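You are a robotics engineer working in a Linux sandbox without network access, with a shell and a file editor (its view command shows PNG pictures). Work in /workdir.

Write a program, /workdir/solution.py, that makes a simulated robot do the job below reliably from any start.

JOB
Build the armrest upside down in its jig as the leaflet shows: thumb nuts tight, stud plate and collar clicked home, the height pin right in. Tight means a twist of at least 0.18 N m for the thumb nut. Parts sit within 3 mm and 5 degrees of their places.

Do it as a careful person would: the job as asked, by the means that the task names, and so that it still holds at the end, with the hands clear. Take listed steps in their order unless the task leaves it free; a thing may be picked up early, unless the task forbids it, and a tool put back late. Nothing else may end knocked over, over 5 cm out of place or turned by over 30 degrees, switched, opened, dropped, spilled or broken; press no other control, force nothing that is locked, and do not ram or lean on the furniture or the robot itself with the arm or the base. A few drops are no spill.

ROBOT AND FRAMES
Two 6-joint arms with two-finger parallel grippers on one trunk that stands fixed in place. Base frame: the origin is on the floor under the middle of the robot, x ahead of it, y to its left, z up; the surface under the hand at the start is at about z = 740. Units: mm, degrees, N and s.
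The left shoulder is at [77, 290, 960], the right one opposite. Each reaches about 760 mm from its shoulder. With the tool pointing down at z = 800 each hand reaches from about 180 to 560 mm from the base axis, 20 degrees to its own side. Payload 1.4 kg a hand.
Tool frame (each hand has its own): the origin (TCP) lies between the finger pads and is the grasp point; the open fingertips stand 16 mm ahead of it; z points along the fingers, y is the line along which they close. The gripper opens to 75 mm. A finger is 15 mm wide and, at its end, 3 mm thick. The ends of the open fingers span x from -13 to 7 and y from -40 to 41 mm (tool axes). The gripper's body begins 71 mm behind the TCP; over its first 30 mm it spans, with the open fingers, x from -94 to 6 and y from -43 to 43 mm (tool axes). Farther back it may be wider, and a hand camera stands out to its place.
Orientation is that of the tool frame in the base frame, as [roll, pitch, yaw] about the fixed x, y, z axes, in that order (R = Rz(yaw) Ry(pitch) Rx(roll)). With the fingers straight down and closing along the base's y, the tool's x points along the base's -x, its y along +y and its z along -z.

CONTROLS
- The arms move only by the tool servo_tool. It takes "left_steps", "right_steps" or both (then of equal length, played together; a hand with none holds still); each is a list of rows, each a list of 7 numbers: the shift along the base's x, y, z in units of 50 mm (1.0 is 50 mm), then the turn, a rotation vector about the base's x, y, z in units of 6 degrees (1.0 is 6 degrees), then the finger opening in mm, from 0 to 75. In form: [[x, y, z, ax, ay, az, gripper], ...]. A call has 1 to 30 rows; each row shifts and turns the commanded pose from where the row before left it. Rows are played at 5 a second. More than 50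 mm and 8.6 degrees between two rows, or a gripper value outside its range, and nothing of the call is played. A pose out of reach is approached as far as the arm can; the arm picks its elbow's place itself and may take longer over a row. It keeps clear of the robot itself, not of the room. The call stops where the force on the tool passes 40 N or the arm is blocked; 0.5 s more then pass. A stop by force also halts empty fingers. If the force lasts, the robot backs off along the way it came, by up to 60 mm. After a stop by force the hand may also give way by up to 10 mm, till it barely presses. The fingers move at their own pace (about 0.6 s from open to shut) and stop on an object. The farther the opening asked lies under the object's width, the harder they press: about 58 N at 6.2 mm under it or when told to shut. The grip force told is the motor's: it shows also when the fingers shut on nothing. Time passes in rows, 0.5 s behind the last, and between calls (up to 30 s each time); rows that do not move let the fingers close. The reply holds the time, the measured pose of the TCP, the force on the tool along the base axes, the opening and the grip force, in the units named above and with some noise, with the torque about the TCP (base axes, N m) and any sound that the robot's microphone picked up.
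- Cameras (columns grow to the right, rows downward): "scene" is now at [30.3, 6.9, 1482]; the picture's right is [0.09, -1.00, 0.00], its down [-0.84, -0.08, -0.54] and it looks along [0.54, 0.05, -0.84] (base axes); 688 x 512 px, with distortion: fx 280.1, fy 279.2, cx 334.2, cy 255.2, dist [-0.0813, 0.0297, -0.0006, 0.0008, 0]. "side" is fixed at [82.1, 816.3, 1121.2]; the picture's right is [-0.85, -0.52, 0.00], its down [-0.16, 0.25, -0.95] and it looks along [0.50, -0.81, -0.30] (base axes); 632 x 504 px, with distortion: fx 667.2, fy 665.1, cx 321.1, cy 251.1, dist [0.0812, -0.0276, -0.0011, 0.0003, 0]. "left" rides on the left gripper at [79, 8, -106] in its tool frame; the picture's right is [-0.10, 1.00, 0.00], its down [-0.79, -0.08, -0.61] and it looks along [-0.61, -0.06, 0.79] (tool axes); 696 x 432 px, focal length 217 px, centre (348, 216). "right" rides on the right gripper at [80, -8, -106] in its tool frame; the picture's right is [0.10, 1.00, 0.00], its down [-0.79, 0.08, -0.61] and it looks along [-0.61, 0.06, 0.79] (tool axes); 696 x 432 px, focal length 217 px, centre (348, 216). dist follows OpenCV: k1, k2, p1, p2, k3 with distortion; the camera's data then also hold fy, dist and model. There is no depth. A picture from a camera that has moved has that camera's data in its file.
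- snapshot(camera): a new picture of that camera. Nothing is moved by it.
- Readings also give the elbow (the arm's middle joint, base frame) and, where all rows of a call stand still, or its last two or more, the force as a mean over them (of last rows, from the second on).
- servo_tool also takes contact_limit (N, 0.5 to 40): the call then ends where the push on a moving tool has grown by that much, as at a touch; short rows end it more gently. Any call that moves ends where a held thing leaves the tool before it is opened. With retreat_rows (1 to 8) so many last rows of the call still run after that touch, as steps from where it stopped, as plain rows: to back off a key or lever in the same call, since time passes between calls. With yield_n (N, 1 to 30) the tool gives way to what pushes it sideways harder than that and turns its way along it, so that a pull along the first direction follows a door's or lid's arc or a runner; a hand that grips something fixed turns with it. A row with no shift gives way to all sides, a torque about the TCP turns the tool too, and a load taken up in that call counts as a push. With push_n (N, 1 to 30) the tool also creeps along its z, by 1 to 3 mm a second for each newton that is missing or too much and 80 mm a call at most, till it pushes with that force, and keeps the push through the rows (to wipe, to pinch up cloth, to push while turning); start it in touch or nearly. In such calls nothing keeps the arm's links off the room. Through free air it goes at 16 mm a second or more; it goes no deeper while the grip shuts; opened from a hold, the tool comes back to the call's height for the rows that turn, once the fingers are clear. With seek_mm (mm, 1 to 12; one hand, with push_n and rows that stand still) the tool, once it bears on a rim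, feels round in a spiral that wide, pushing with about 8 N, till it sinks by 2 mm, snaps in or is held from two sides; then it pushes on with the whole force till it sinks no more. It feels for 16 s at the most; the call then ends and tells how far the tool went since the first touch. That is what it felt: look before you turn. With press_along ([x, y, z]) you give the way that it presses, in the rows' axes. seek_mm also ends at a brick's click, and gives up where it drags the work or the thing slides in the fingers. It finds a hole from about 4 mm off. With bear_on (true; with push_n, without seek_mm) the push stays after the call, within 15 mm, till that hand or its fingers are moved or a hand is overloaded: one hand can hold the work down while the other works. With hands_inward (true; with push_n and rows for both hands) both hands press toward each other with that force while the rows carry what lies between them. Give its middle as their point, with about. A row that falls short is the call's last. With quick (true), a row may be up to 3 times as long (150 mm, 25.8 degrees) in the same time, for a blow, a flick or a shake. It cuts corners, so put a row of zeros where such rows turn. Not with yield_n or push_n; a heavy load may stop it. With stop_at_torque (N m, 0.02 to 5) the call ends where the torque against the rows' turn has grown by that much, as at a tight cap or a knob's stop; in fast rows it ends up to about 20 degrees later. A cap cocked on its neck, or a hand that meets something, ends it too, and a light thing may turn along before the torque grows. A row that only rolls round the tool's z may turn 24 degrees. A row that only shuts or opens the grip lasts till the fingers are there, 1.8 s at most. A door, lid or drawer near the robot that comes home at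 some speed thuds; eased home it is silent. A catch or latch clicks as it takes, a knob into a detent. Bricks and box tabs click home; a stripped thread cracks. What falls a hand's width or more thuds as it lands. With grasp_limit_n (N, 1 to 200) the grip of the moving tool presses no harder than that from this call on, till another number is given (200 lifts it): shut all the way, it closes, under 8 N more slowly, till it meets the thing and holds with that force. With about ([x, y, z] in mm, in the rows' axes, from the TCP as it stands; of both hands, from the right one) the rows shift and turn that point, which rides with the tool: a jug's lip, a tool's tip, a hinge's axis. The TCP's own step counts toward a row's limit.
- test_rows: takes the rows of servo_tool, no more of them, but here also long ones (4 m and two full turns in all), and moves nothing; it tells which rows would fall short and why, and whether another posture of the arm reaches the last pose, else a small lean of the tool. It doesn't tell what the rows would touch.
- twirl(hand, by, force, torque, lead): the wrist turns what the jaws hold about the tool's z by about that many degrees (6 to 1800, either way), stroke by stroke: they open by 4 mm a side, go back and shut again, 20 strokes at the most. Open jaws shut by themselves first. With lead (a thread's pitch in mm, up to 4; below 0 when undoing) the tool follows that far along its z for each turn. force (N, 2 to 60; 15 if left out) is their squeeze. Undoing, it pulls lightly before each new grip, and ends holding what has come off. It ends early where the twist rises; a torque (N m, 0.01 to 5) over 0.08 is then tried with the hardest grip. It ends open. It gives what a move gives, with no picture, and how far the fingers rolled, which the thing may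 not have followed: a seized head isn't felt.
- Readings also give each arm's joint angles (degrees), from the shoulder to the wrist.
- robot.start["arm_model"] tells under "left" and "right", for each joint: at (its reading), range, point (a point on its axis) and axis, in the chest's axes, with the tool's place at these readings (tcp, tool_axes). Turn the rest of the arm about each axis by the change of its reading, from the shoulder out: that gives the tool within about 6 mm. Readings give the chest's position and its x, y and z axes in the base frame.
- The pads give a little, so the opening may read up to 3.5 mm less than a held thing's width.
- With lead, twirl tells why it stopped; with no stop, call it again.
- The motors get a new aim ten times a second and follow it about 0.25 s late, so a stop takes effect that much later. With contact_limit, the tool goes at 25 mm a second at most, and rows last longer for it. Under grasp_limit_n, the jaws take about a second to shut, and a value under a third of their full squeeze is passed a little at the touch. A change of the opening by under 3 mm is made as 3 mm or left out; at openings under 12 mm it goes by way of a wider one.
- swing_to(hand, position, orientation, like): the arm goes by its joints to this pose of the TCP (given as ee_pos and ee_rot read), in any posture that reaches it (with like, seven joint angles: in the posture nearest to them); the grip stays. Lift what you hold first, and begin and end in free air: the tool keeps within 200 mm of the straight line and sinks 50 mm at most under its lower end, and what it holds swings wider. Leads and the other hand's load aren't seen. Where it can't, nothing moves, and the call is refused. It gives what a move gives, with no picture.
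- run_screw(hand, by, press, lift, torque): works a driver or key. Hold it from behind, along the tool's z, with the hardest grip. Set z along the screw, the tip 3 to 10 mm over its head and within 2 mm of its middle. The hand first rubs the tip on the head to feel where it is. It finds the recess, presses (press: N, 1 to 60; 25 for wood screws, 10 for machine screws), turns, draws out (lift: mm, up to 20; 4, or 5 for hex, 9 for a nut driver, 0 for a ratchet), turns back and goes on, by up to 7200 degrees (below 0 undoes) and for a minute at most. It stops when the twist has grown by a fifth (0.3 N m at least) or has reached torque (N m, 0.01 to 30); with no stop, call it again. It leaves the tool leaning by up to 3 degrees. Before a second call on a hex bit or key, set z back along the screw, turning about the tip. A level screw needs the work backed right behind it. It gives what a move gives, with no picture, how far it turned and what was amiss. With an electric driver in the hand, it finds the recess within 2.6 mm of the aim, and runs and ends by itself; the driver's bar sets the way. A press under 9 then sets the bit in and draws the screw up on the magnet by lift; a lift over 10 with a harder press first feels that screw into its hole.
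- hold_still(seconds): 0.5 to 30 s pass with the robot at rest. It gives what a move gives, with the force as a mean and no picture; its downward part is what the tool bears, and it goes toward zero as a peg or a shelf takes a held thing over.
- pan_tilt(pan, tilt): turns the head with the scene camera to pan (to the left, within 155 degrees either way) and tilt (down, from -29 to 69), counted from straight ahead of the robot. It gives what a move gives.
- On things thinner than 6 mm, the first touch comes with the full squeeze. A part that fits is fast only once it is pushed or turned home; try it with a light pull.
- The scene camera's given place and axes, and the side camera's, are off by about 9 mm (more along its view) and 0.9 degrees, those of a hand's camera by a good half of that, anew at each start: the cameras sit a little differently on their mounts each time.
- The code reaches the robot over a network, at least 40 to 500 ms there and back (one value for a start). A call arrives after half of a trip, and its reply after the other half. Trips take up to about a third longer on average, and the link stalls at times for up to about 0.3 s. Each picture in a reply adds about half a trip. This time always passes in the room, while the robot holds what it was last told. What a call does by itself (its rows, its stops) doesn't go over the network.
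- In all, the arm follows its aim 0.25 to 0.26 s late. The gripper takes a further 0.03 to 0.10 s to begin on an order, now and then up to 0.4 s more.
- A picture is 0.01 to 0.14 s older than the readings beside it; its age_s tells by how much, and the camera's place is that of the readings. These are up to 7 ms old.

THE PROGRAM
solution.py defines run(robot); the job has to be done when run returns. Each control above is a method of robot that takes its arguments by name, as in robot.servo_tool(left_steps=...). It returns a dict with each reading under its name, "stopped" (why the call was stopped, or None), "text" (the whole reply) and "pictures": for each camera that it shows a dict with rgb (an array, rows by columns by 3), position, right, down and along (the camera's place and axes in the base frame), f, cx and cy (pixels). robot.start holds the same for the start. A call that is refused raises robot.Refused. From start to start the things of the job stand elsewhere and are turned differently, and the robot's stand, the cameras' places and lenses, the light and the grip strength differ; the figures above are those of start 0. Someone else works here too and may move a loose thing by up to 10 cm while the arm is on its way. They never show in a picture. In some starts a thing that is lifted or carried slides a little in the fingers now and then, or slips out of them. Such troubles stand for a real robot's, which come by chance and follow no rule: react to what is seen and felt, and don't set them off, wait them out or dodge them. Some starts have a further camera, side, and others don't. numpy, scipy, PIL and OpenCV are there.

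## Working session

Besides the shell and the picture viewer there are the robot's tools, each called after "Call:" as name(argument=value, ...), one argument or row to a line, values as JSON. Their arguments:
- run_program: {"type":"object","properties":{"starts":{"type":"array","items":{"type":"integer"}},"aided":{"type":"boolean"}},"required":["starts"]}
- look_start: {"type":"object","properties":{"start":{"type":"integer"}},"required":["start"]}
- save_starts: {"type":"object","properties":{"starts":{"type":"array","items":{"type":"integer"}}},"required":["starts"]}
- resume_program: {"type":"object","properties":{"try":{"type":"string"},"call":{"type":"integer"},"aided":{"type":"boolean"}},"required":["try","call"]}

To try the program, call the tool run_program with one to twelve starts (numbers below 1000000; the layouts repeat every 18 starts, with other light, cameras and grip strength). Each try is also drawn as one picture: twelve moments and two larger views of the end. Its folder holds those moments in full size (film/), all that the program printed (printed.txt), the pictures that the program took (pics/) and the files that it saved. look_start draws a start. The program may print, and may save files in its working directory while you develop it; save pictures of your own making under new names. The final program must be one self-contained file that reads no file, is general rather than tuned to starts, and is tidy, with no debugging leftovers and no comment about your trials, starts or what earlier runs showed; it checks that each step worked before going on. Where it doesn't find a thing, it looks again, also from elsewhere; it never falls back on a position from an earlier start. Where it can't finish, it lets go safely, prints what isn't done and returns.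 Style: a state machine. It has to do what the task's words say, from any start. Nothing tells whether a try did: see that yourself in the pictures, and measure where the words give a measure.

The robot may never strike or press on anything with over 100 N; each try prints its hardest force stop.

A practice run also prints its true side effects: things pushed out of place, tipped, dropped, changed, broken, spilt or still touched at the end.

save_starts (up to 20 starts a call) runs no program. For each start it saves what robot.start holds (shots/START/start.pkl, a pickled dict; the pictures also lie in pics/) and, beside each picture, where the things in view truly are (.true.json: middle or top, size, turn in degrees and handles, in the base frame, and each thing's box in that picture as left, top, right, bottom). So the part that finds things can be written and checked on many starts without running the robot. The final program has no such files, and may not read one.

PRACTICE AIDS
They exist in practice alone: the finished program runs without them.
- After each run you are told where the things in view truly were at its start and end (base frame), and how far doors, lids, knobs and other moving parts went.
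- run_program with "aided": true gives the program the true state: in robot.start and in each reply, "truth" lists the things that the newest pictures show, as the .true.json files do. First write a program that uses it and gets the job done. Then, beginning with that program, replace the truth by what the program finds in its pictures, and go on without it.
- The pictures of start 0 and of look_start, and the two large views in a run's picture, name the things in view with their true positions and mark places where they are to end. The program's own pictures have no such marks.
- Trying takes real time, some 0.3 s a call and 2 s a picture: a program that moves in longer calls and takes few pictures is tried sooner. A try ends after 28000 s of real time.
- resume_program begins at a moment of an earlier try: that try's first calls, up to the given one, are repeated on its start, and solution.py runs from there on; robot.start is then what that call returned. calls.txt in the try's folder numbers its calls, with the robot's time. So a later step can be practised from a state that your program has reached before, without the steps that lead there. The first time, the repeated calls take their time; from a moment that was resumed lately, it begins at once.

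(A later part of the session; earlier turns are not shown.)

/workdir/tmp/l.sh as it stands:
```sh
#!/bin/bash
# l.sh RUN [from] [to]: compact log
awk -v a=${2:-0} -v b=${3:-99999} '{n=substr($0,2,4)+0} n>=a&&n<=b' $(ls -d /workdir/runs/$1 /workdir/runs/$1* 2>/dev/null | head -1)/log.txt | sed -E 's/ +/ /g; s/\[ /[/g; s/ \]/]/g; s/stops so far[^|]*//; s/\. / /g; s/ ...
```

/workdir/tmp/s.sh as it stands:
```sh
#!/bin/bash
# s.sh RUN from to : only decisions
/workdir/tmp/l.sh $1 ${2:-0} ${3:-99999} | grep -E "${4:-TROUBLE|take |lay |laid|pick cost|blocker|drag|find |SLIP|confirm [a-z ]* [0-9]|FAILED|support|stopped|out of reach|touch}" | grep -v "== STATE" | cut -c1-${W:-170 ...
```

```bash
cd /workdir && cat src/70_plan.py
```

```text
# ---------------------------------------------------------------- ways to take a part and to put it

PAD_POINTS = np.array([point for point in grid(np.arange(-21, 6, 2.0), 0, np.arange(-6, 15.1, 1.5))
                       if FINGER_ROOM.height(point[None] + 1.5 * Y)[0] < -0.7])


def skin(shape, tools, reaches):
    """How far to either side the shape extends in front of each point of the finger pads."""
    sides = np.full((2, len(tools), len(PAD_POINTS)), -np.inf)
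    for first in range(0, len(tools), 500):
        some = slice(first, first + 500)
        origins, reach = carry(tools[some], PAD_POINTS).astype(np.float32), reaches[some, None]
        for solid in shape.solids:
            planes = solid.planes.astype(np.float32)
            slope = tools[some, None, :3, 1].astype(np.float32) @ planes[:, :3].T
            cut = -(origins @ planes[:, :3].T + planes[:, 3]) / np.where(np.abs(slope) < 1e-6, 1e-6, slope)
            enter = np.maximum(np.where(slope <= -1e-6, cut, -np.inf).max(2), -reach)
            leave = np.minimum(np.where(slope > -1e-6, cut, np.inf).min(2), reach)
            sides[:, some] = np.where(enter < leave, np.maximum(sides[:, some], [leave, -enter]), sides[:, some])
    return sides


def pinched(kind, hold, width):
    """The hold as the shutting fingers make it: the part square to the pads and midway between them."""
    axes = np.vstack([hold[:3, :3] @ axis for axis, _, _ in kind.pinches])
    axis = axes[np.abs(axes[:, 1]).argmax()]
    if kind.round:
        axis = unit(Y - hold[:3, 2] * hold[1, 2])
    hold = turned_about((0, 0, TIP - 5), turn_onto(axis * np.sign(axis[1]), Y)) @ hold
    half = skin(kind.shape, inv(hold)[None], np.array([width / 2 + 8])).max((1, 2))
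    return shift(y=(half[1] - half[0]) / 2) @ hold if np.isfinite(half).all() else hold


class Grasps:
    """Poses of the tool, in a part's own frame, in which the fingers pinch it well."""

    known = {}

    def __init__(self, poses, widths, costs, skews):
        self.poses, self.widths, self.costs, self.skews = map(np.asarray, (poses, widths, costs, skews))

    @staticmethod
    def trials(kind):
        """Tool poses square to the faces that can be pinched, and the widths there."""
        tools = [frame(np.concatenate([turn_onto(Y, sign * axis) @ rot(Y, np.arange(0, 360, 10)) for sign in (1, -1)]),
                       anchors[:, None]).reshape(-1, 4, 4) for axis, _, anchors in kind.pinches]
        return np.concatenate(tools), np.repeat([width for _, width, _ in kind.pinches], [len(some) for some in tools])

    @classmethod
    def square(cls, kind):
        if kind not in cls.known:
            tools, widths = cls.trials(kind)
            grasps = cls.rated(kind, tools @ shift(z=5 - TIP), widths, 0 * widths)
            cls.known[kind] = grasps.only(np.isfinite(grasps.costs))
        return cls.known[kind]

    @classmethod
    def askew(cls, part, arm):
        """Grasps that meet the faces at an angle, bred for a part that lies at the end of the arm's reach."""
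        squares, widths = cls.trials(part.kind)
        bodies, scatter = arm.world.obstacles([part]), np.array([4, 0, 4, 28, 5, 28])
        bases = arm.dice.choice(np.flatnonzero((part.pose @ squares)[:, 2, 2] < -0.2), 40000)
        twists = arm.dice.uniform(-1, 1, (len(bases), 6)) * scatter
        twists[:, 3::2] *= arm.dice.uniform(0, 1.5, (len(bases), 1)).clip(0, 1)
        poses = part.pose @ squares[bases] @ from_twist(twists) @ shift(z=5 - TIP)
        tips = poses[:, 2, :3] @ FINGER_ROOM.corners[:4].T + poses[:, 2, 3:] - np.abs(poses[:, 2, 1:2]) * widths[bases, None] / 2
        some = np.flatnonzero((tips.min(1) > ground_under(part.middle)) & np.isfinite(strain(arm, poses, False)[0]))[:2000]
        bases, twists = bases[some], twists[some]
        for step in (0.3, 0.2, 0.12, 0.08, 0):
            tools = squares[bases] @ from_twist(twists) @ shift(z=5 - TIP)
            grasps = cls.rated(part.kind, tools, widths[bases], np.hypot(twists[:, 3], twists[:, 5]))
            some = np.flatnonzero(np.isfinite(grasps.costs))
            grasps = grasps.only(some)
            if not step or not len(some):
                return grasps
            poses = part.pose @ grasps.poses
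            reach, room = arm.reaches(poses)[1], hand_room(arm, poses, grasps.widths, bodies)
            costs = (grasps.costs + 25 / np.maximum(reach, 5) + 0.5 * np.maximum(5 - reach, 0)
                     + cramped(np.maximum(room, 1)) + 3 * np.maximum(1 - room, 0))
            best = some[grasps.varied(costs, 30)]
            parents = np.r_[best, best[(len(best) * arm.dice.uniform(0, 1, 500) ** 2).astype(int)]]
            bases, twists = bases[parents], twists[parents]
            twists[len(best):] += step * arm.dice.normal(size=(500, 6)) * [15, 0, 8, 20, 25, 20]

    @classmethod
    def rated(cls, kind, tools, widths, skews):
        """Centres the tools; their costs grow as the pads meet less of the part or its weight twists them more."""
        sides = skin(kind.shape, tools, widths / 2 + 6 + skews / 4)
        half = np.maximum(sides.max(2), 0)
        touch = sides > half[..., None] - 1.4
        count = np.maximum(touch.sum(2), 1)
        middles = touch @ PAD_POINTS / count[..., None]
        lever = np.sum(touch * np.linalg.norm(PAD_POINTS - middles[:, :, None], axis=3), 2) / count
        lever = np.maximum(lever.mean(0), 0.1)
        depth = TIP - np.where(touch, PAD_POINTS[:, 2], TIP).min(2).max(0)
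        tools = tools @ frame(place=np.outer(half[0] - half[1], Y) / 2)
        offset = np.abs(carry(inv(tools), [kind.balance])[:, 0] - middles.mean(0))
        twisting = np.hypot(offset[:, 0], offset[:, 2]) / lever + offset[:, 1] / (lever + 0.35 * widths)
        costs = 14 / count.min(0) + 4 / np.maximum(depth - 2.5, 0.1) + (skews / 13) ** 2 + 0.08 * kind.weight * twisting
        good = (count.min(0) >= 5) & (costs < 12) & (np.linalg.norm(middles[0] - middles[1], axis=1) < 0.6 * widths)
        widths = np.where(skews > 0, 2 * np.ceil(half.sum(0) / 2), widths)
        good &= (widths < 69) & (skews < 28)
        for gap in np.unique(widths[good]):
            some = np.flatnonzero(good & (widths == gap))
            good[some] = Probe.of_hand("left", gap + 4).clearance(tools[some], [Body(kind.shape, [])], 3) > 0.6
        return cls(tools, widths, np.where(good, costs, np.inf), skews)

    def squared(self, kind):
        """The same grasps as they are once the shutting fingers have set the part square."""
        poses = [inv(pinched(kind, inv(pose), width)) if skew else pose for pose, width, skew in zip(self.poses, self.widths, self.skews)]
        return Grasps(np.reshape(poses, (-1, 4, 4)), self.widths, self.costs, self.skews)

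    def only(self, some):
        return Grasps(self.poses[some], self.widths[some], self.costs[some], self.skews[some])

    def varied(self, costs, most):
        """Numbers of the cheapest grasp from each of several directions."""
        order = np.argsort(costs)[:np.isfinite(costs).sum()]
        return order[thinned(self.poses[order, :3, 1:3].reshape(-1, 6), 0.22)[:most]] if len(order) else order


def strain(arm, tools, exact=True, grace=0):
    """A cost for tool poses that grows near the limits of the arm; infinite beyond them, less some grace."""
    joints, room = arm.reaches(tools) if exact else solve_joints(arm.side, arm.roughly(tools))
    room = room if exact else room - 2
    cost = 5 / np.maximum(room, 1) + (angle_between(tools[..., :3, 2], -Z) / 65) ** 2 + (joints[..., 4] / 75) ** 2
    return np.where((room > 3.5 - grace) & (joints[..., 2] < 155 + grace), cost, np.inf), joints


def taking(arm, tools):
    """What a grasp costs besides its own pose: the lift, and a camera that sees the part at a grazing angle."""
    steepness = tools[:, 2, :3] @ unit(arm.mount.pose[:3, 3])
    return strain(arm, along(Z, 25, tools))[0] / 2 + 3 * np.maximum(0.6 - steepness, 0)


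def cramped(room, grace=0):
    return np.where(room > 0.8 - grace / 1.5, 3 / np.maximum(room, 0.8) - 3 / 8 + 2 * np.maximum(0.8 - room, 0), np.inf)


def hand_room(arm, tools, widths, bodies, wider=7):
    """How far the hand keeps from some bodies at each pose when it is opened a little wider than a part."""
    room = np.zeros(len(tools))
    for width in np.unique(widths):
        room[widths == width] = Probe.of_hand(arm.side, min(width + wider, 75)).clearance(tools[widths == width], bodies, 8)
    return room


def posing(arm, tools, widths, bodies, grace=0, shut=False):
    """The cost of having the open hand, and if asked also the shut one, at each of some poses."""
    costs = np.full(len(tools), np.inf)
    some = np.flatnonzero(tools[:, 2, 2] < 0.2)
    cost, joints = strain(arm, tools[some], grace=grace)
    some, joints, cost = (values[np.isfinite(cost)] for values in (some, joints, cost))
    room = np.minimum(hand_room(arm, tools[some], widths[some], bodies), arm.link_room(joints, 8, alone=True))
    if shut:
        room = np.minimum(room, 1 + 2 * hand_room(arm, tools[some], widths[some], bodies, -3))
    costs[some] = cost + cramped(room, grace)
    return costs


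def holding(arm, poses, grasps, bodies, grace=0, shut=False):
    """The cost of holding a part at each of some poses by each of some grasps."""
    tools = (poses[:, None] @ grasps.poses).reshape(-1, 4, 4)
    return posing(arm, tools, np.tile(grasps.widths, len(poses)), bodies, grace, shut).reshape(len(poses), len(grasps.poses))


ASIDE = Body(Shape([box((-60, 60), (-135, 135), (0, 60)), box((20, 60), (-385, -315), (0, 60))], step=100), [])


class Places:
    """Free places on the bench where a part can be laid down in order to take it anew."""

    def __init__(self, world, part, keep_off=()):
        kind, self.part = part.kind, part
        spots = grid(np.arange(-250, 131, 15), np.arange(-420, 381, 15), 0)
        spots[:, 2] = [ground_under(spot) for spot in spots]
        reach = kind.shape.radius + 8
        around = spots[:, None] + np.c_[np.vstack([circle(reach, sides=16), circle(reach / 2, sides=8)]), np.zeros(24)]
        level = np.all((BENCH.height(around * [1, 1, 0] + 4 * Z, 1) < 0) == (spots[:, 2:] > 0), 1)
        room = np.min([body.shape.height(carry(inv(body.pose), spots + height * Z), reach + 70)
                       for body in [world.leaflet, world.rests, ASIDE] + [other.body for other in world.lying([part])] + list(keep_off)
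                       for height in (4, 30)], 0) - reach
        chosen = []
        for k in np.argsort(-room + 0.05 * np.abs(spots[:, 0] + 150)):
            if level[k] and room[k] > 8 and len(chosen) < 7 and all(np.linalg.norm(spots[k] - spot) > 90 for spot in chosen):
                chosen.append(spots[k])
        downs = np.vstack([kind.rests, kind.rests * np.array([-1, -1, 1])][:1 + (len(kind.symmetries) > 1)])
        self.rests = frame(np.array([turn_onto(down, -Z) for down in downs[thinned(downs, 0.01)]]))
        self.rests[:, :3, 3] = -(self.rests[:, :3, :3] @ kind.shape.centre)
        self.rests[:, 2, 3] = -lowest(kind.shape, self.rests[:, :3, :3])
        self.stands = frame(rot(Z, np.arange(0, 360, 20)), np.reshape(chosen, (-1, 1, 3))).reshape(-1, 4, 4)
        self.leaning = [self.leans(rest) for rest in self.rests]

    def leans(self, rest):
        """Poses on an edge from which the part tips back onto this rest, and their costs."""
        kind = self.part.kind
        poses, costs = [rest], [0.0]
        for axis in (X, -X, Y, -Y):
            angles = np.arange(0, 71, 5.0)
            leaned = frame(rot(axis, angles)) @ rest
            leaned[:, 2, 3] = -lowest(kind.shape, leaned[:, :3, :3])
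            rise = carry(leaned, [kind.balance])[:, 0, 2] - carry(rest, [kind.balance])[0, 2]
            for k in range(2, len(angles) - 3):
                if np.diff(rise[:k + 4]).min() > 0 and rise[k] < 13:
                    poses.append(leaned[k])
                    costs.append(0.5 + angles[k] / 20 + rise[k] / 6)
        return np.array(poses), np.array(costs)

    def costs(self, arm, grasps, lean, grace=0):
        """For each rest, stand and grasp the cost of holding the part there, and its pose on each rest."""
        costs = np.full((len(self.rests), len(self.stands), len(grasps.poses)), np.inf)
        chosen = np.zeros((len(self.rests), len(grasps.poses), 4, 4))
        for k, (poses, extra) in enumerate(self.leaning):
            tools = poses[:None if lean else 1, None] @ grasps.poses
            rooms = np.zeros(tools.shape[:2])
            for width in np.unique(grasps.widths):
                some, outline = grasps.widths == width, hand_corners(arm.side, min(width + 7, 75))
                rooms[:, some] = (tools[:, some, 2, :3] @ outline.T).min(2) + tools[:, some, 2, 3]
            cost = cramped(np.minimum(rooms, 8), grace) + extra[:len(tools), None] + (angle_between(tools[..., :3, 2], -Z) / 50) ** 2
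            best, cost = cost.argmin(0), cost.min(0)
            chosen[k], some = poses[best], np.flatnonzero(np.isfinite(cost))
            costs[k][:, some] = cost[some] + strain(arm, self.stands[:, None] @ tools[best[some], some], False, grace)[0]
        return costs, chosen


Pick = namedtuple("Pick", "plan cost arm grasp tool")


class Plan:
    """The cheapest way to bring one part to its seat, or only out of the way, by as many grasps as it takes."""

    def __init__(self, world, arms, part, seat=None, keep_off=()):
        self.world, self.arms, self.part, self.seat, self.keep_off = world, arms, part, seat, keep_off
        self.extra_leg = 4.0 + 3 * max(part.lays - 1, 0)
        self.places = self.values = None

    def seating(self, arm, grasps, grace=0):
        """For each way of letting go at the seat and each grasp the cost, and the part's poses for these ways."""
        if not self.seat:
            return np.full((1, len(grasps.poses)), np.inf), None
        poses, extra = self.seat.releases()
        costs = holding(arm, poses, grasps, self.world.obstacles([self.part]), grace, shut=True) + extra[:, None]
        if self.part.kind is LINER:
            costs[:, np.abs(grasps.poses[:, 1, 1]) < 0.7] = np.inf
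        pose, grasp = np.nonzero(np.isfinite(costs))
        ahead = np.tile(self.seat.ahead(), (len(self.seat.shorts), 1, 1))
        costs[pose, grasp] += strain(arm, ahead[pose] @ grasps.poses[grasp], grace=grace)[0] / 2
        return costs, poses

    def weigh_places(self):
        """Works out what it would still cost to finish from each place."""
        self.places = Places(self.world, self.part, self.keep_off)
        self.values = np.zeros((len(self.places.rests), len(self.places.stands)))
        if not self.seat or not self.values.size:
            return
        every, tables = Grasps.square(self.part.kind), []
        for arm in self.arms:
            seating = self.seating(arm, every)[0].min(0)
            some = np.union1d(every.varied(seating + every.costs, 70), every.varied(every.costs, 110)[::1 + len(every.poses) // 900])
            grasps = every.only(some)
            lift = self.places.costs(arm, grasps, False)[0] + grasps.costs
            tables.append((lift, self.places.costs(arm, grasps, True)[0], self.finishing(arm, grasps, lift, seating[some])))
        self.values += np.inf
        for _ in range(2):
            self.values = np.min([np.minimum(finish, (lift + self.extra_leg + 2 + (drop + self.values[..., None]).min((0, 1))).min(2))
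                                  for lift, drop, finish in tables], 0)
        self.values += self.arms[0].dice.uniform(0, 1.5 * max(self.part.lays - 1, 0), self.values.shape)

    def finishing(self, arm, grasps, lift, seating):
        """For each place the cost of one last grasp, with the most promising ones worked out exactly."""
        rough = lift + seating
        rough[rough > np.sort(rough, 2)[..., :3].max(2, keepdims=True)] = np.inf
        rest, stand, grasp = np.unravel_index(np.argsort(rough, None)[:min(np.isfinite(rough).sum(), 900)], rough.shape)
        tools = self.places.stands[stand] @ self.places.rests[rest] @ grasps.poses[grasp]
        exact = posing(arm, tools, grasps.widths[grasp], self.world.obstacles([self.part]), grace=-1) + taking(arm, tools)
        costs = np.full(rough.shape, np.inf)
        costs[rest, stand, grasp] = exact + grasps.costs[grasp] + seating[grasp]
        return costs.min(2)

    def laying(self, arm, grasps, grace=0):
        """For each grasp the cost of going on by way of the table."""
        if self.places is None:
            self.weigh_places()
        costs, poses = self.places.costs(arm, grasps, True, grace)
        return self.extra_leg + costs + self.values[..., None], poses

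    def picks(self):
        """Ways to take the part where it lies, the best first."""
        kind, found = self.part.kind, []
        for askew in (False, True):
            if askew and min([np.inf] + [pick.cost for pick in found]) < (6 if kind in (PAD, PLATE, STRIP) else 30):
                break
            twins, offers = self.part.pose @ kind.symmetries[:None if kind.round and not askew else 1], []
            for arm in self.arms:
                every = Grasps.askew(self.part, arm) if askew else Grasps.square(kind)
                lifting = holding(arm, twins, every, self.world.obstacles([self.part])) + every.costs
                twin, grasp = np.nonzero(np.isfinite(lifting))
                lifting[twin, grasp] += taking(arm, twins[twin] @ every.poses[grasp])
                some = np.flatnonzero(np.isfinite(lifting.min(0)))
                grasps, lifting = every.only(some), lifting[:, some]
                offers.append((arm, grasps, lifting, self.seating(arm, grasps.squared(kind))[0].min(0)))
            direct = min((lifting.min(0) + onward).min(initial=np.inf) for _, _, lifting, onward in offers)
            for arm, grasps, lifting, onward in offers:
                some = grasps.varied(lifting.min(0), 100)
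                if len(some) and direct > lifting.min() + self.extra_leg + 4:
                    onward[some] = np.minimum(onward[some], self.laying(arm, grasps.only(some).squared(kind))[0].min((0, 1), initial=np.inf))
                total = lifting + onward
                for k in grasps.varied(total.min(0), 12):
                    twin = total[:, k].argmin()
                    found.append(Pick(self, total[twin, k], arm, grasps.only([k]), twins[twin] @ grasps.poses[k]))
        return sorted(found, key=lambda pick: pick.cost)
```

```bash
cd /workdir && W=190 tmp/s.sh 039_start36 0 99999 | head -60; echo; W=190 tmp/s.sh 039_start37 0 99999 | tail -60
```

```text
[53 99 12] find arm column 46.1 [9.16 301.11 8.17 0.1 -0.08 61.06]
[53 99 15] find arm pad 47.4 [107.13 25.63 0.62 0.16 0.38 73.4]
[53 99 17] find stud plate 34.5 [-67.05 305.36 27.14 -71.29 -66.44 66.06]
[53 99 20] find glide strip 41.6 [100.44 274.99 16.12 0.36 -0.23 -90.96]
[53 99 21] find thumb nut 16.3 [-55.04 -185.5 21.04 -60.39 80.69 79.18]
[53 99 22] find thumb nut 15.7 [-95.02 -375.29 8.12 0.01 -0 -149.31]
[53 99 24] find height pin 14.7 [109.75 -274.33 30.21 114.5 -23.75 -114.2]
[53 99 27] find slide liner 29.3 [26.72 -219.41 8 -0.01 -0.18 -25.88]
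[53 99 29] find slide liner 22.9 [-123.42 -121.21 40.17 -172.4 51.76 -0.23]
[53 99 30] find column collar 31.0 [-43.06 -327.81 8.21 0.31 0.1 90.88]
[53 99 46] find seat bracket 33.7 [103.17 -424.46 27.04 -7.32 -89.84 -7.54]
[53 99 47] find spacer 15.4 [111.69 -218.33 8.05 -0.03 -0.03 25.83]
[53 99 48] find spacer 11.6 [74.41 -318.25 7.96 -0.05 0 93.71]
[53 99 53] pick cost 5.724068675088067
[54 133 53] take arm pad grasp [-42.34 0.44 24.12 0.98 136.88 -4.67] skew 3.7191441297140275
[111 224 57] SLIP 1.6135295297313546 [-0.29 -0.11 -0.39 -0.07 0.7 -0.17]
[115 230 57] confirm arm pad 0.69 [1.53 -0.31 0.34 -0.01 0.11 -0.24] [([508.0, 50.0, 765.0], 90.0, 0)]
[115 230 63] pick cost 14.408191869392674
[116 240 63] take stud plate grasp [1.14 -12.45 8.02 -90.16 9.37 -11.01] skew 1.1888159548338861
[129 255 65] lay 13.681549209950328 [-235 315 13.77 -41.41 -34.75 74.52]
[139 265 65] laid 0.79 [-230.93 314.14 0.04 -0 0.03 79.41] [([278.0, 364.0, 764.0], -101.0, 0)]
[139 265 66] pick cost 3.31542167065005
[139 265 66] take stud plate grasp [-1.91 0 26.83 0 170 0] skew 0
[171 320 69] confirm stud plate 0.91 [-0.37 -0 1.29 0.35 -0.03 0.06] [([508.0, 50.0, 797.0], 90.0, 0)]
[171 320 69] touch left [0.43 -0.12 65.55 147.12 95.96 5.11] 0.6630384607454162
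[184 340 70] confirm stud plate 0.93 [-0.23 -0.18 0.76 -0.07 0.39 0.16] [([508.0, 50.0, 796.0], 90.0, 0)]
[184 340 72] pick cost 4.240126940236923
[184 340 72] take glide strip grasp [-12.4 -1.26 16.26 3.65 168.87 9.13] skew 6.631212850050663
[199 360 74] SLIP 7.818596208234853 [1.23 0.62 -10.05 0.03 -8.86 -0.53]
[200 362 74] servo l 30 [-98.69 -292.92 58.4 0.4 36.12 175.77] g 0.0 -> [607.2 333.9 804.6] F [0.5 -0.3 -0.7] T [-0.03 0 -0.02] gap 0.0 39.2 stopped in row 1 (left hand): the held thing left
[200 362 74] TROUBLE the glide strip has slipped out of the fingers 
[215 390 78] find glide strip 34.8 [100.49 277.01 16.02 -0.39 -0.4 85.53]
[215 390 80] pick cost 3.9881505625430176
[215 390 80] take glide strip grasp [-18.23 0.97 15.77 173.27 -4.32 22.68] skew 5.921115019069771
[251 451 86] confirm glide strip 0.97 [-0.34 0.23 1.73 0.03 0.47 -0.11] [([508.0, 50.0, 792.0], 90.0, 0)]
[251 451 86] pick cost 1.4733844016157995
[251 451 86] take arm column grasp [-0 3.76 55.34 116.4 116.4 -20.53] skew 0.0
[282 501 91] confirm arm column 0.73 [-0.15 -0.24 0.31 -0.03 0 0.25] [([509.0, 50.0, 844.0], -90.0, 0)]
[282 501 117] drag [-53.85 -36.4 0]
[282 501 117] touch right [111.12 -218.62 34.06 -35.94 150.14 4.97] 1.4263693434187015
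[307 580 122] find spacer 11.6 [65.18 -249.58 8.01 0.01 0.01 171.36]
[307 580 185] blocker height pin
[307 580 185] pick cost 5.516568132561012
[307 580 185] take height pin grasp [-10.83 -0 45.91 -137.89 -0 -115.7] skew 0.0
[310 614 186] TROUBLE the slide liner is not where it was 
[323 640 190] find slide liner 18.1 [12.83 -196.66 8.07 -0.02 -0.18 -39.62]
[323 640 215] pick cost 14.632425002428272
[323 640 215] take spacer grasp [9.54 -2.22 18.86 -162.03 27.15 64.75] skew 18.012121534995007
[345 701 218] TROUBLE the right arm does not reach that far 
[345 701 218] TROUBLE the right arm does not reach that far 
[345 701 218] TROUBLE the right arm does not reach that far 
[345 701 218] TROUBLE the right arm does not reach that far 
[345 701 218] TROUBLE the right arm does not reach that far 
[345 701 218] TROUBLE the right arm does not reach that far 
[345 701 218] TROUBLE the right arm does not reach that far 
[345 701 218] TROUBLE the right arm does not reach that far 
[345 701 218] TROUBLE the right arm does not reach that far 
[345 701 218] TROUBLE the right arm does not reach that far 
[345 701 218] TROUBLE the right arm does not reach that far 
[345 701 218] TROUBLE the right arm does not reach that far 

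[1431 3162 282] LOOK left FAILED
[1433 3165 283] LOOK left FAILED
[1433 3165 286] find column collar 16.2 [-217.99 99.48 19.26 -24.23 -114.19 114.33]
[1433 3165 286] pick cost 3.4411588449331965
[1434 3173 286] take column collar grasp [-0 -10.34 15.76 -83.74 83.74 58.63] skew 0
[1449 3199 287] LOOK left FAILED
[1451 3206 288] LOOK left FAILED
[1452 3206 288] LOOK left FAILED
[1455 3214 288] LOOK left FAILED
[1457 3218 289] LOOK left FAILED
[1459 3222 289] LOOK left FAILED
[1461 3227 290] LOOK left FAILED
[1463 3232 290] LOOK left FAILED
[1467 3239 291] LOOK left FAILED
[1467 3239 291] confirm column collar 0.0 [0.96 1.55 -43.73 0.22 -0.32 -0.2] [([386.0, 24.0, 759.0], 45.0, 90)]
[1468 3239 291] LOOK left FAILED
[1468 3239 291] confirm column collar 0.0 [0.96 1.55 -43.73 0.22 -0.32 -0.2] [([386.0, 24.0, 759.0], 45.0, 90)]
[1469 3239 292] LOOK left FAILED
[1469 3239 292] confirm column collar 0.0 [0.96 1.55 -43.73 0.22 -0.32 -0.2] [([386.0, 24.0, 759.0], 45.0, 90)]
[1469 3239 292] TROUBLE the column collar is not where it was 
[1470 3239 292] LOOK left FAILED
[1472 3248 294] LOOK left FAILED
[1476 3258 296] LOOK left FAILED
[1478 3263 297] LOOK left FAILED
[1480 3267 299] LOOK left FAILED
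[1482 3271 300] LOOK left FAILED
[1482 3271 301] find column collar 4.6 [-118.99 -32.95 17.7 -76.33 -23.37 38.92]
[1484 3279 302] LOOK left FAILED
[1493 3301 305] LOOK right FAILED
[1495 3304 306] LOOK right FAILED
[1499 3316 308] LOOK left FAILED
[1502 3328 309] LOOK left FAILED
[1505 3340 310] LOOK right FAILED
[1518 3372 314] LOOK left FAILED
[1520 3376 315] LOOK left FAILED
[1522 3383 319] find column collar 14.5 [-114.71 -33.66 18.88 -85.1 -35.21 35.01]
[1522 3383 320] pick cost 3.5034186825738263
[1523 3392 320] take column collar grasp [-0 -8.43 19.07 -97.52 97.52 45.48] skew 0
[1526 3398 320] LOOK right FAILED
[1528 3401 321] LOOK right FAILED
[1529 3401 321] LOOK right FAILED
[1531 3406 322] LOOK right FAILED
[1533 3410 322] LOOK right FAILED
[1535 3414 322] LOOK right FAILED
[1541 3424 323] LOOK right FAILED
[1543 3426 324] LOOK right FAILED
[1545 3434 324] LOOK right FAILED
[1546 3434 325] LOOK right FAILED
[1549 3443 325] LOOK right FAILED
[1551 3447 326] LOOK right FAILED
[1553 3452 326] LOOK right FAILED
[1555 3456 327] LOOK right FAILED
[1557 3461 328] LOOK right FAILED
[1561 3469 328] LOOK right FAILED
[1561 3469 328] confirm column collar 0.0 [-0.61 0.03 -39.55 -0.13 0.3 -0.05] [([484.0, 47.0, 763.0], -84.0, 0)]
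[1562 3469 329] LOOK right FAILED
[1562 3469 329] confirm column collar 0.0 [-0.61 0.03 -39.55 -0.13 0.3 -0.05] [([484.0, 47.0, 763.0], -84.0, 0)]
[1563 3469 329] LOOK right FAILED
[1563 3469 329] confirm column collar 0.0 [-0.61 0.03 -39.55 -0.13 0.3 -0.05] [([484.0, 47.0, 763.0], -84.0, 0)]
[1563 3469 329] TROUBLE the column collar is not where it was 
```

```bash
cd /workdir && W=190 tmp/s.sh 039_start37 0 99999 | grep -v "LOOK .* FAILED" | head -120
```

```text
[54 119 11] find arm column 28.1 [25.2 281.56 8.16 -0.16 -0.12 89.19]
[54 119 15] find arm pad 41.9 [120.99 9.59 0.51 0.27 0.36 92.66]
[54 119 17] find stud plate 30.4 [-67.53 272.4 27.21 -62.12 -79.8 79.47]
[54 119 19] find glide strip 26.4 [100.3 274.75 16.69 -0.33 -1.14 89.13]
[54 119 21] find thumb nut 16.5 [-94.96 -375.18 7.91 -0.03 0.02 105.37]
[54 119 22] find thumb nut 12.9 [-94.89 -315.12 7.99 -0.04 0.01 94.73]
[54 119 23] find height pin 15.8 [109.93 -274.33 30.2 -126.16 -3.55 125.4]
[54 119 33] find slide liner 22.9 [98.55 -193.43 7.89 -0.07 -0.24 -42.52]
[54 119 35] find slide liner 18.8 [-3.74 -253.86 8.03 -0.12 -0.18 22.97]
[54 119 37] find column collar 22.5 [-16.39 -337.78 8.19 -0.32 -0.22 69.46]
[54 119 44] find seat bracket 29.6 [123.68 -460.88 27.09 -58.91 75.23 58.58]
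[54 119 44] find spacer 15.0 [9.74 -182.51 7.83 -0.08 -0.05 76.39]
[54 119 45] find spacer 13.6 [-36.88 -195.17 7.78 -0.04 0 91.82]
[54 119 48] pick cost 4.083427742426401
[54 119 48] take arm pad grasp [40.32 1.4 29.68 -0.13 -151.99 10.03] skew 7.335619865846508
[83 199 51] SLIP 0.950955927875556 [-0.6 0.04 1.34 -0.06 2.08 -0.06]
[89 210 51] confirm arm pad 0.71 [-0.73 0.38 -1.2 -0.56 0.12 0.14] [([507.0, 49.0, 765.0], 90.0, 0)]
[89 210 58] pick cost 14.01750008780244
[89 210 58] take stud plate grasp [-5.17 -10.86 8.05 5.54 -125.66 -122.28] skew 1.7027249726939493
[103 237 59] lay 13.312156766032512 [-235 210 13.77 -36.34 -43.31 92.88]
[114 253 59] laid 0.51 [-225.02 210.38 18.98 -64.09 -76.75 76.78] [([276.0, 260.0, 764.0], -80.0, 0)]
[114 253 59] TROUBLE the stud plate is not where it was 
[129 286 63] find stud plate 23.0 [-232.25 210.1 0.01 0.02 0.05 100.21]
[129 286 64] pick cost 3.0142147976487395
[129 286 64] take stud plate grasp [-3.76 -0 26.34 -177.27 -0 -31.26] skew 0
[160 349 66] confirm stud plate 0.86 [-0.45 -0.26 1.72 -0.42 0.14 -0.03] [([508.0, 49.0, 797.0], 90.0, 0)]
[160 349 67] touch left [0.86 11.49 66.16 151.81 93.26 7.23] 0.6556862286685703
[171 375 67] confirm stud plate 0.91 [-0.75 -0.33 1.65 -0.07 0.91 0.04] [([508.0, 49.0, 796.0], 90.0, 0)]
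[171 375 70] pick cost 3.44074738305389
[171 375 70] take glide strip grasp [2.89 0.78 15.18 175.96 2.48 -14.7] skew 3.772776282873363
[186 404 72] SLIP 1.0140232961020161 [0.02 -0.03 0.28 0.08 -0.12 0.55]
[204 439 74] confirm glide strip 0.92 [1.58 -0.36 2.39 0.12 -0.6 0.56] [([508.0, 50.0, 792.0], -90.0, 0)]
[204 439 74] pick cost 1.4686427837914828
[204 439 74] take arm column grasp [-0 3.76 55.34 116.4 116.4 -20.53] skew 0.0
[243 518 80] confirm arm column 0.61 [-0.57 -0.14 -0.35 0.32 -0.09 0.15] [([508.0, 48.0, 844.0], -90.0, 0)]
[243 518 84] pick cost 7.431147471670409
[243 518 84] take spacer grasp [-5.5 0 18.53 0 150 0] skew 0
[299 658 92] servo l 5 [0 0 0 0 0 0] g 0.0 {'push_n': 8, 'seek_mm': 4} -> [511.2 110.1 842.4] F [2.2 0.3 11.3] T [-0.01 0.13 -0.01] gap 20.7 59.8 the left tool went since the first touch: [0
[322 724 95] servo l 5 [0 0 0 0 0 0] g 0.0 {'push_n': 8, 'seek_mm': 4} -> [508.9 109.7 842.1] F [-0.7 -0.2 6.2] T [-0.03 0.01 0] gap 20.7 60.3 the left tool went since the first touch: [0.2,
[327 736 95] TROUBLE the spacer has shifted in the fingers 
[335 751 97] TROUBLE the spacer has shifted in the fingers 
[359 804 100] TROUBLE the spacer has shifted in the fingers 
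[368 820 102] TROUBLE the spacer has shifted in the fingers 
[388 862 106] confirm spacer 0.6 [0.21 -0.04 0.03 -0.03 0.14 0] [([508.0, 115.0, 806.0], -76.0, 0), ([518.0, -133.0, 752.0], -50.0, 0)]
[388 862 108] pick cost 5.248698528023117
[389 869 109] take spacer grasp [-1.91 -0 18.83 -179.32 -0 -15.69] skew 0
[412 916 112] SLIP 2.5823772842424684 [0.05 0.7 4.67 4.86 -2.49 -0]
[423 936 113] confirm spacer 0.68 [0.82 0.4 5.98 -0.11 0.17 0] [([508.0, 115.0, 806.0], -75.0, 0), ([508.0, -17.0, 806.0], 99.0, 0)]
[425 942 114] confirm spacer 0.65 [-0.52 0.04 1.45 -0.18 -0.59 -0] [([508.0, 115.0, 806.0], -75.0, 0), ([508.0, -17.0, 806.0], 99.0, 0)]
[425 942 116] pick cost 4.703485954023608
[426 948 116] take thumb nut grasp [8.43 0 25.07 163.14 0 -76.07] skew 0
[481 1074 123] servo l 5 [0 0 0 0 0 0] g 0.0 {'push_n': 8, 'seek_mm': 4} -> [508.9 104.5 847.7] F [-0.2 0 0.4] T [-0.04 -0.03 -0.01] gap 24.1 59.8 the left tool went since the first touch: [
[499 1112 125] confirm thumb nut 0.84 [-1.95 -0.25 5.3 -0.61 1.01 -0] [([508.0, 116.0, 828.0], -101.0, 0), ([413.0, -325.0, 760.0], -90.0, 0)]
[718 1561 136] confirm thumb nut 0.79 [-0.16 0.31 -0.24 -0.43 0 -0] [([508.0, 116.0, 822.0], -105.0, 0), ([413.0, -325.0, 760.0], -90.0, 0)]
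[718 1561 137] pick cost 1.5467898028003262
[719 1566 137] take thumb nut grasp [1.91 0 25.83 -0 -170 -0] skew 0
[750 1628 141] confirm thumb nut 0.63 [-0.08 0.62 6.62 -0.16 -0.04 -0] [([509.0, 115.0, 822.0], -105.0, 0), ([508.0, -17.0, 828.0], -96.0, 0)]
[938 2020 148] confirm thumb nut 0.79 [-0.3 -0.38 0.36 0.26 -0.38 0] [([509.0, 116.0, 822.0], -105.0, 0), ([508.0, -16.0, 822.0], -124.0, 0)]
[938 2020 149] pick cost 5.957566925349481
[938 2020 149] take slide liner grasp [5.57 0 42.57 0 130 0] skew 0
[971 2082 153] confirm slide liner 0.81 [0.47 -0.9 0.73 -0.26 -0.03 -0.26] [([509.0, 65.0, 882.0], 90.0, 0), ([616.0, -153.0, 768.0], -43.0, 0)]
[971 2082 154] pick cost 9.766544781603608
[971 2082 154] take slide liner grasp [10.24 -0 43.34 -177.27 -0 -31.26] skew 0
[986 2106 157] lay 7.361687162370702 [-164.28 66 0 0 0 140]
[996 2128 158] laid 0.84 [-164.27 66.78 -0 0 0.01 140] [([509.0, 65.0, 882.0], 90.0, 0), ([334.0, 126.0, 760.0], 140.0, 0)]
[996 2128 159] pick cost 2.772552423050074
[997 2134 159] take slide liner grasp [15.24 -0 45.84 -177.27 -0 -31.26] skew 0
[1036 2206 163] confirm slide liner 0.77 [-0.34 0.75 0.07 -0.42 0.14 0.02] [([509.0, 65.0, 882.0], 90.0, 0), ([509.0, 36.0, 882.0], -90.0, 0)]
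[1036 2206 163] pick cost 4.0149013340031505
[1037 2211 163] take column collar grasp [-0 7.07 23.43 104.09 104.09 -37.89] skew 0
[1070 2275 167] confirm column collar 0.74 [0.6 -0.86 1.52 0.15 0.03 0.25] [([510.0, 51.0, 896.0], 90.0, 0)]
[1070 2275 168] touch left [12.88 -0.14 183.19 -106.48 136.76 -14.77] 0.9204784413419941
[1084 2312 169] confirm column collar 0.0 [0.6 -0.86 1.52 0.15 0.03 0.25] [([539.0, 51.0, 901.0], 86.0, 11)]
[1085 2312 169] confirm column collar 0.0 [0.6 -0.86 1.52 0.15 0.03 0.25] [([539.0, 51.0, 901.0], 86.0, 10)]
[1086 2312 170] confirm column collar 0.0 [0.6 -0.86 1.52 0.15 0.03 0.25] [([539.0, 51.0, 901.0], 86.0, 10)]
[1086 2312 170] TROUBLE the column collar is not where it was 
[1091 2330 171] servo l 10 [31.88 -130.75 -1.97 40.2 -40.86 5.2] g 75.0 -> [547.4 86.1 908.6] F [2.9 -0.5 0.6] T [0.04 0.01 0.01] gap 28.9 59.8 | stopped in row 4 (left hand): the force on t
[1143 2465 195] find column collar 19.2 [-101.38 113.88 0.31 -0.12 -0.03 -77.17]
[1143 2465 195] pick cost 2.1940370615227067
[1144 2473 195] take column collar grasp [-0 -9.76 25.34 -116.4 116.4 20.53] skew 0
[1221 2671 206] servo l 5 [0 0 0 0 0 0] g 0.0 {'push_n': 8, 'seek_mm': 4} -> [501.1 44.7 851.4] F [-2 -2.2 8.6] T [0.24 -0.11 0.09] gap 62.9 60.2 the left tool went since the first touch: [-
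[1236 2720 208] TROUBLE the column collar does not find its seat 
[1238 2721 210] lay 6.742162974153419 [-190 -45 0 -0 -0 -140]
[1249 2740 212] laid 0 [-190.77 -44.67 0.88 0.02 -0.31 -140.15] [([317.0, 7.0, 751.0], 40.0, 0)]
[1249 2740 212] TROUBLE the column collar is not where it was 
[1263 2773 219] find column collar 11.2 [-191.59 -42.56 0.44 0 -0.02 -140.03]
[1263 2773 219] pick cost 1.8454784120803853
[1263 2773 219] take column collar grasp [-15.91 -0 25.83 -179.32 -0 -15.69] skew 0
[1294 2832 225] confirm column collar 0.0 [0.64 -0.37 -31.71 -0.43 0.21 -0.27] [([234.0, 70.0, 759.0], 49.0, 90)]
[1295 2832 225] confirm column collar 0.0 [0.64 -0.37 -31.71 -0.43 0.21 -0.27] [([234.0, 70.0, 759.0], 49.0, 90)]
[1296 2832 225] confirm column collar 0.0 [0.64 -0.37 -31.71 -0.43 0.21 -0.27] [([234.0, 70.0, 759.0], 49.0, 90)]
[1296 2832 225] TROUBLE the column collar is not where it was 
[1310 2870 234] find column collar 4.5 [15.69 -87.01 66.08 76.44 51.82 -72.51]
[1349 2961 252] find column collar 18.8 [-282.64 26.92 18.95 -45.03 98.44 -97.99]
[1349 2961 252] pick cost 3.2434500630735674
[1350 2970 252] take column collar grasp [-0 -9.53 17.5 -90.73 90.73 52.38] skew 0
[1382 3032 258] confirm column collar 0.0 [0.2 -0.24 -41.74 -0.17 0.03 0.08] [([286.0, 140.0, 759.0], -23.0, 90)]
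[1383 3032 258] confirm column collar 0.0 [0.2 -0.24 -41.74 -0.17 0.03 0.08] [([286.0, 140.0, 759.0], -23.0, 90)]
[1384 3032 259] confirm column collar 0.0 [0.2 -0.24 -41.74 -0.17 0.03 0.08] [([286.0, 140.0, 759.0], -23.0, 90)]
[1384 3032 259] TROUBLE the column collar is not where it was 
[1397 3076 269] find column collar 4.1 [41.23 94.57 30.14 -67.72 72.26 91.27]
[1433 3165 286] find column collar 16.2 [-217.99 99.48 19.26 -24.23 -114.19 114.33]
[1433 3165 286] pick cost 3.4411588449331965
[1434 3173 286] take column collar grasp [-0 -10.34 15.76 -83.74 83.74 58.63] skew 0
[1467 3239 291] confirm column collar 0.0 [0.96 1.55 -43.73 0.22 -0.32 -0.2] [([386.0, 24.0, 759.0], 45.0, 90)]
[1468 3239 291] confirm column collar 0.0 [0.96 1.55 -43.73 0.22 -0.32 -0.2] [([386.0, 24.0, 759.0], 45.0, 90)]
[1469 3239 292] confirm column collar 0.0 [0.96 1.55 -43.73 0.22 -0.32 -0.2] [([386.0, 24.0, 759.0], 45.0, 90)]
[1469 3239 292] TROUBLE the column collar is not where it was 
[1482 3271 301] find column collar 4.6 [-118.99 -32.95 17.7 -76.33 -23.37 38.92]
[1522 3383 319] find column collar 14.5 [-114.71 -33.66 18.88 -85.1 -35.21 35.01]
[1522 3383 320] pick cost 3.5034186825738263
[1523 3392 320] take column collar grasp [-0 -8.43 19.07 -97.52 97.52 45.48] skew 0
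[1561 3469 328] confirm column collar 0.0 [-0.61 0.03 -39.55 -0.13 0.3 -0.05] [([484.0, 47.0, 763.0], -84.0, 0)]
[1562 3469 329] confirm column collar 0.0 [-0.61 0.03 -39.55 -0.13 0.3 -0.05] [([484.0, 47.0, 763.0], -84.0, 0)]
[1563 3469 329] confirm column collar 0.0 [-0.61 0.03 -39.55 -0.13 0.3 -0.05] [([484.0, 47.0, 763.0], -84.0, 0)]
[1563 3469 329] TROUBLE the column collar is not where it was 
```

```bash
cd /workdir && W=190 tmp/l.sh 039_start36 323 350 | head -90; ls runs/039_start36
```

```text
[323 640 189] look right q0.68 miss [-0.56 0.2 0.58 0.05 -0.18 -0.16]
[323 640 190] find slide liner 18.1 [12.83 -196.66 8.07 -0.02 -0.18 -39.62]
[323 640 190] == STATE choose spacer
[323 640 215] == STATE pick spacer
[323 640 215] pick cost 14.632425002428272
[323 640 215] take spacer grasp [9.54 -2.22 18.86 -162.03 27.15 64.75] skew 18.012121534995007
[323 640 215] reach spacer right open 28.0 way [-0.21 0.04 0.98] 40.0
[324 667 215] servo r 1 [0 0 0 0 0 0] g 28.0 -> [399.5 -164.8 869.6] F [-0.6 -0.7 -0.5] T [0.01 -0.02 0] gap 27.8 0.1 
[325 671 215] servo r 14 [157.57 -23.81 -56.8 -30.22 -41.61 -57.4] g 28.0 -> [556.2 -187.9 813] F [0.8 0.8 1.7] T [0.02 0.04 -0.02] gap 27.8 0.0 
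[326 671 215] look right q0.69 miss [0.52 0.66 -0.33 -0.05 0.04 0.01]
[326 671 215] steer [0.47 0.53 0.64] [-0.26 -0.14 0.36]
[327 672 215] servo r 2 [4.72 -3.38 -19.83 -0.39 0.25 -0.11] g 28.0 -> [560.6 -191.1 792.5] F [-2.6 -0.9 0.9] T [-0.04 0.02 0.01] gap 27.8 0.0 
[328 672 215] look right q0.67 miss [-0.62 -0.09 -0.32 -0.05 -0.03 -0]
[328 672 215] steer [-0.11 -0.06 -0.16] [-0.04 -0.1 0.02]
[329 675 215] servo r 10 [2.4 -0.4 -10.68 -0.02 0.1 -0.01] g 28.0 -> [562.4 -192.6 783.2] F [-1.9 0.1 0.7] T [0 0.01 -0.03] gap 27.8 0.1 
[330 675 216] look right q0.67 miss [-0.1 0.06 0.1 0.02 -0.01 0.02]
[330 675 216] steer [-0.78 -1.09 2.38] [0.52 0.03 0.14]
[331 677 216] servo r 5 [2.45 0.83 -10.14 0.2 -0.19 0.47] g 28.0 -> [566 -191 773.1] F [-3.5 -1.2 3.1] T [-0.03 0.02 -0.06] gap 27.8 0.0 
[332 677 216] look right q0.65 miss [0.09 0.37 -0.09 -0.11 -0.05 -0.24]
[332 677 216] at [1.13 1.01 0.01]
[333 678 216] servo r 1 [0 0 0 0 0 0] g 0.0 -> [566.7 -191.8 773] F [-2.9 0.5 1.3] T [0 0.02 -0.03] gap 20.8 57.9 
[334 678 216] look right q0.66 miss [0.41 0.21 -0.53 -0.11 -0.02 0]
[334 678 216] shares 0.58 0.0 [0.01 -0.02 0.03 0.01 0.01 0] [0.63 -0.27 0.17 0.08 -0.14 0.06]
[334 678 216] hold [1 0.67 2.72 2.23 0.85 -2.01] bias [0.01 -0.02 0.03 0.01 0.01 0] False
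[335 681 216] servo r 8 [0.47 0.1 51.22 0.05 -0.2 0.07] g 0.0 -> [566.8 -191.7 821] F [0.8 -0.7 -0.9] T [0.01 -0.04 0] gap 20.8 57.5 
[336 681 216] look right q0.69 miss [-0.22 0.05 0.56 0.09 -0.06 0.13]
[336 681 216] shares 0.56 0.0 [0.08 -0.03 -0.15 0.02 0.01 0] [1.29 -0.49 0.55 0.59 2.14 0.03]
[336 681 216] == STATE deliver spacer
[337 687 217] servo r 21 [-69.35 320.82 39.42 -5.6 -1.45 23.55] g 0.0 -> [496.9 128.5 863.3] F [-3.7 -3.5 0.8] T [0 0.01 0] gap 20.8 58.2 
[338 687 217] look right q0.67 miss [0.08 0.68 -0.26 0.03 -0.4 -0.24]
[338 687 217] shares 0.61 0.04 [0.03 -0.04 -0.46 0.22 0.68 0] [0.77 -0.27 -0.18 0.93 2.43 0.03]
[338 687 217] steer [-0.38 0.28 3.11] [-0.72 -0.59 -0.35]
[338 687 217] == STATE insert spacer
[339 687 217] look right q0.67 miss [-0 0.09 0.04 0 -0.05 0.01]
[340 692 217] servo l 15 [305.78 -145.22 -131.3 -47.56 36.83 76.84] g 75.0 -> [549.8 243.7 840.6] F [-4.6 -1.2 0.9] T [0 -0.05 0.01] gap 74.6 0.2 
[341 692 218] look left q0.76 miss [-0.05 -0.71 -0.55 0.21 0.14 0.19]
[342 696 218] servo l 15 [-304.2 142.85 127.84 46.5 -36.01 -76.96] g 75.0 -> [247.4 384.1 966] F [1.7 1 0.7] T [-0.06 -0.05 0.04] gap 74.6 0.0 
[342 696 218] both 0.44 0.64 145 0.69 [-1.75 0.52 -0.88 0.7 2.12 -0]
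[342 696 218] both 0.44 0.7 149 0.7 [-2.29 0.41 -0.73 1.57 4.77 0]
[342 696 218] both 0.44 0.7 146 0.7 [-2.15 0.74 -0.81 2.41 4 0]
[342 696 218] both 0.44 0.69 150 0.69 [-2.33 0.61 -0.73 2.34 5.01 -0]
[342 696 218] SECOND [-2.29 0.41 -0.73 1.57 4.77 0]
[343 698 218] servo r 11 [0.78 -0.53 -9.43 -0.1 5.49 -0.46] g 0.0 -> [497.5 127.7 851.1] F [0.3 -0.4 -0.9] T [0.02 -0.01 -0.04] gap 20.8 58.2 
[344 701 218] servo r 10 [0.35 -0.05 0.77 0.54 -0.13 0.47] g 0.0 -> [498.9 127.7 851.8] F [2.2 2.9 -1.5] T [-0.04 0.02 -0.03] gap 20.8 58.1 
[345 701 218] look right q0.68 miss [1.56 -4.33 0.07 0.22 -0.08 -0.12]
[345 701 218] shares 0.78 -0.02 [0.02 0.01 -0.01 0.11 0.32 -0.01] [0.71 -0.19 0.3 0.29 0.81 -0.02]
[345 701 218] steer [-0.88 -3.81 -2.03] [0.44 -0.23 -0.02]
[345 701 218] TROUBLE the right arm does not reach that far 
[345 701 218] == STATE recover spacer
[345 701 218] TROUBLE the right arm does not reach that far 
[345 701 218] == STATE recover spacer
[345 701 218] TROUBLE the right arm does not reach that far 
[345 701 218] == STATE recover spacer
[345 701 218] TROUBLE the right arm does not reach that far 
[345 701 218] == STATE recover spacer
[345 701 218] TROUBLE the right arm does not reach that far 
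[345 701 218] == STATE recover spacer
[345 701 218] TROUBLE the right arm does not reach that far 
[345 701 218] == STATE recover spacer
[345 701 218] TROUBLE the right arm does not reach that far 
[345 701 218] == STATE recover spacer
[345 701 218] TROUBLE the right arm does not reach that far 
[345 701 218] == STATE recover spacer
[345 701 218] TROUBLE the right arm does not reach that far 
[345 701 218] == STATE recover spacer
[345 701 218] TROUBLE the right arm does not reach that far 
[345 701 218] == STATE recover spacer
[345 701 218] TROUBLE the right arm does not reach that far 
[345 701 218] == STATE recover spacer
[345 701 218] TROUBLE the right arm does not reach that far 
[345 701 218] == STATE recover spacer
[345 701 218] TROUBLE the right arm does not reach that far 
[345 701 218] == STATE give_up spacer
[346 709 218] servo r 30 [0 0 0 0 0 0] g 0.0 {'push_n': 3} -> [501.2 129 848.4] F [0.9 3.1 5.5] T [-0.03 0.08 -0.01] gap 20.5 58.0 
[347 710 218] servo r 1 [0 0 0 0 0 0] g 28.5 -> [500.8 128.8 845] F [-1.6 -1.5 0.6] T [-0.02 -0.08 -0.03] gap 28.5 0.1 
[348 710 218] servo r 1 [-5.5 1.2 3.94 -0.03 0.09 0.18] g 28.5 -> [493.2 126.9 844.6] F [2.7 4.1 -0.4] T [-0.04 -0.01 -0.01] gap 28.5 0.1 
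[349 712 219] servo r 5 [-24.66 -0.37 31.38 0.1 0.02 -0.04] g 28.5 -> [467.8 128.1 874.5] F [3.6 5.3 -0.3] T [0.02 0.07 0] gap 28.5 0.1 
[350 718 219] servo r 23 [-219.58 -444.57 113.17 -5.42 31.34 -1.97] g 28.5 -> [249.9 -315.7 989.3] F [0.7 0.3 0.8] T [-0.01 0.01 -0.04] gap 28.5 0.0 
[350 718 219] == STATE end spacer
calls.txt
cp
film
film.png
log.txt
pics
printed.txt
raw.txt
solution.py
views
```

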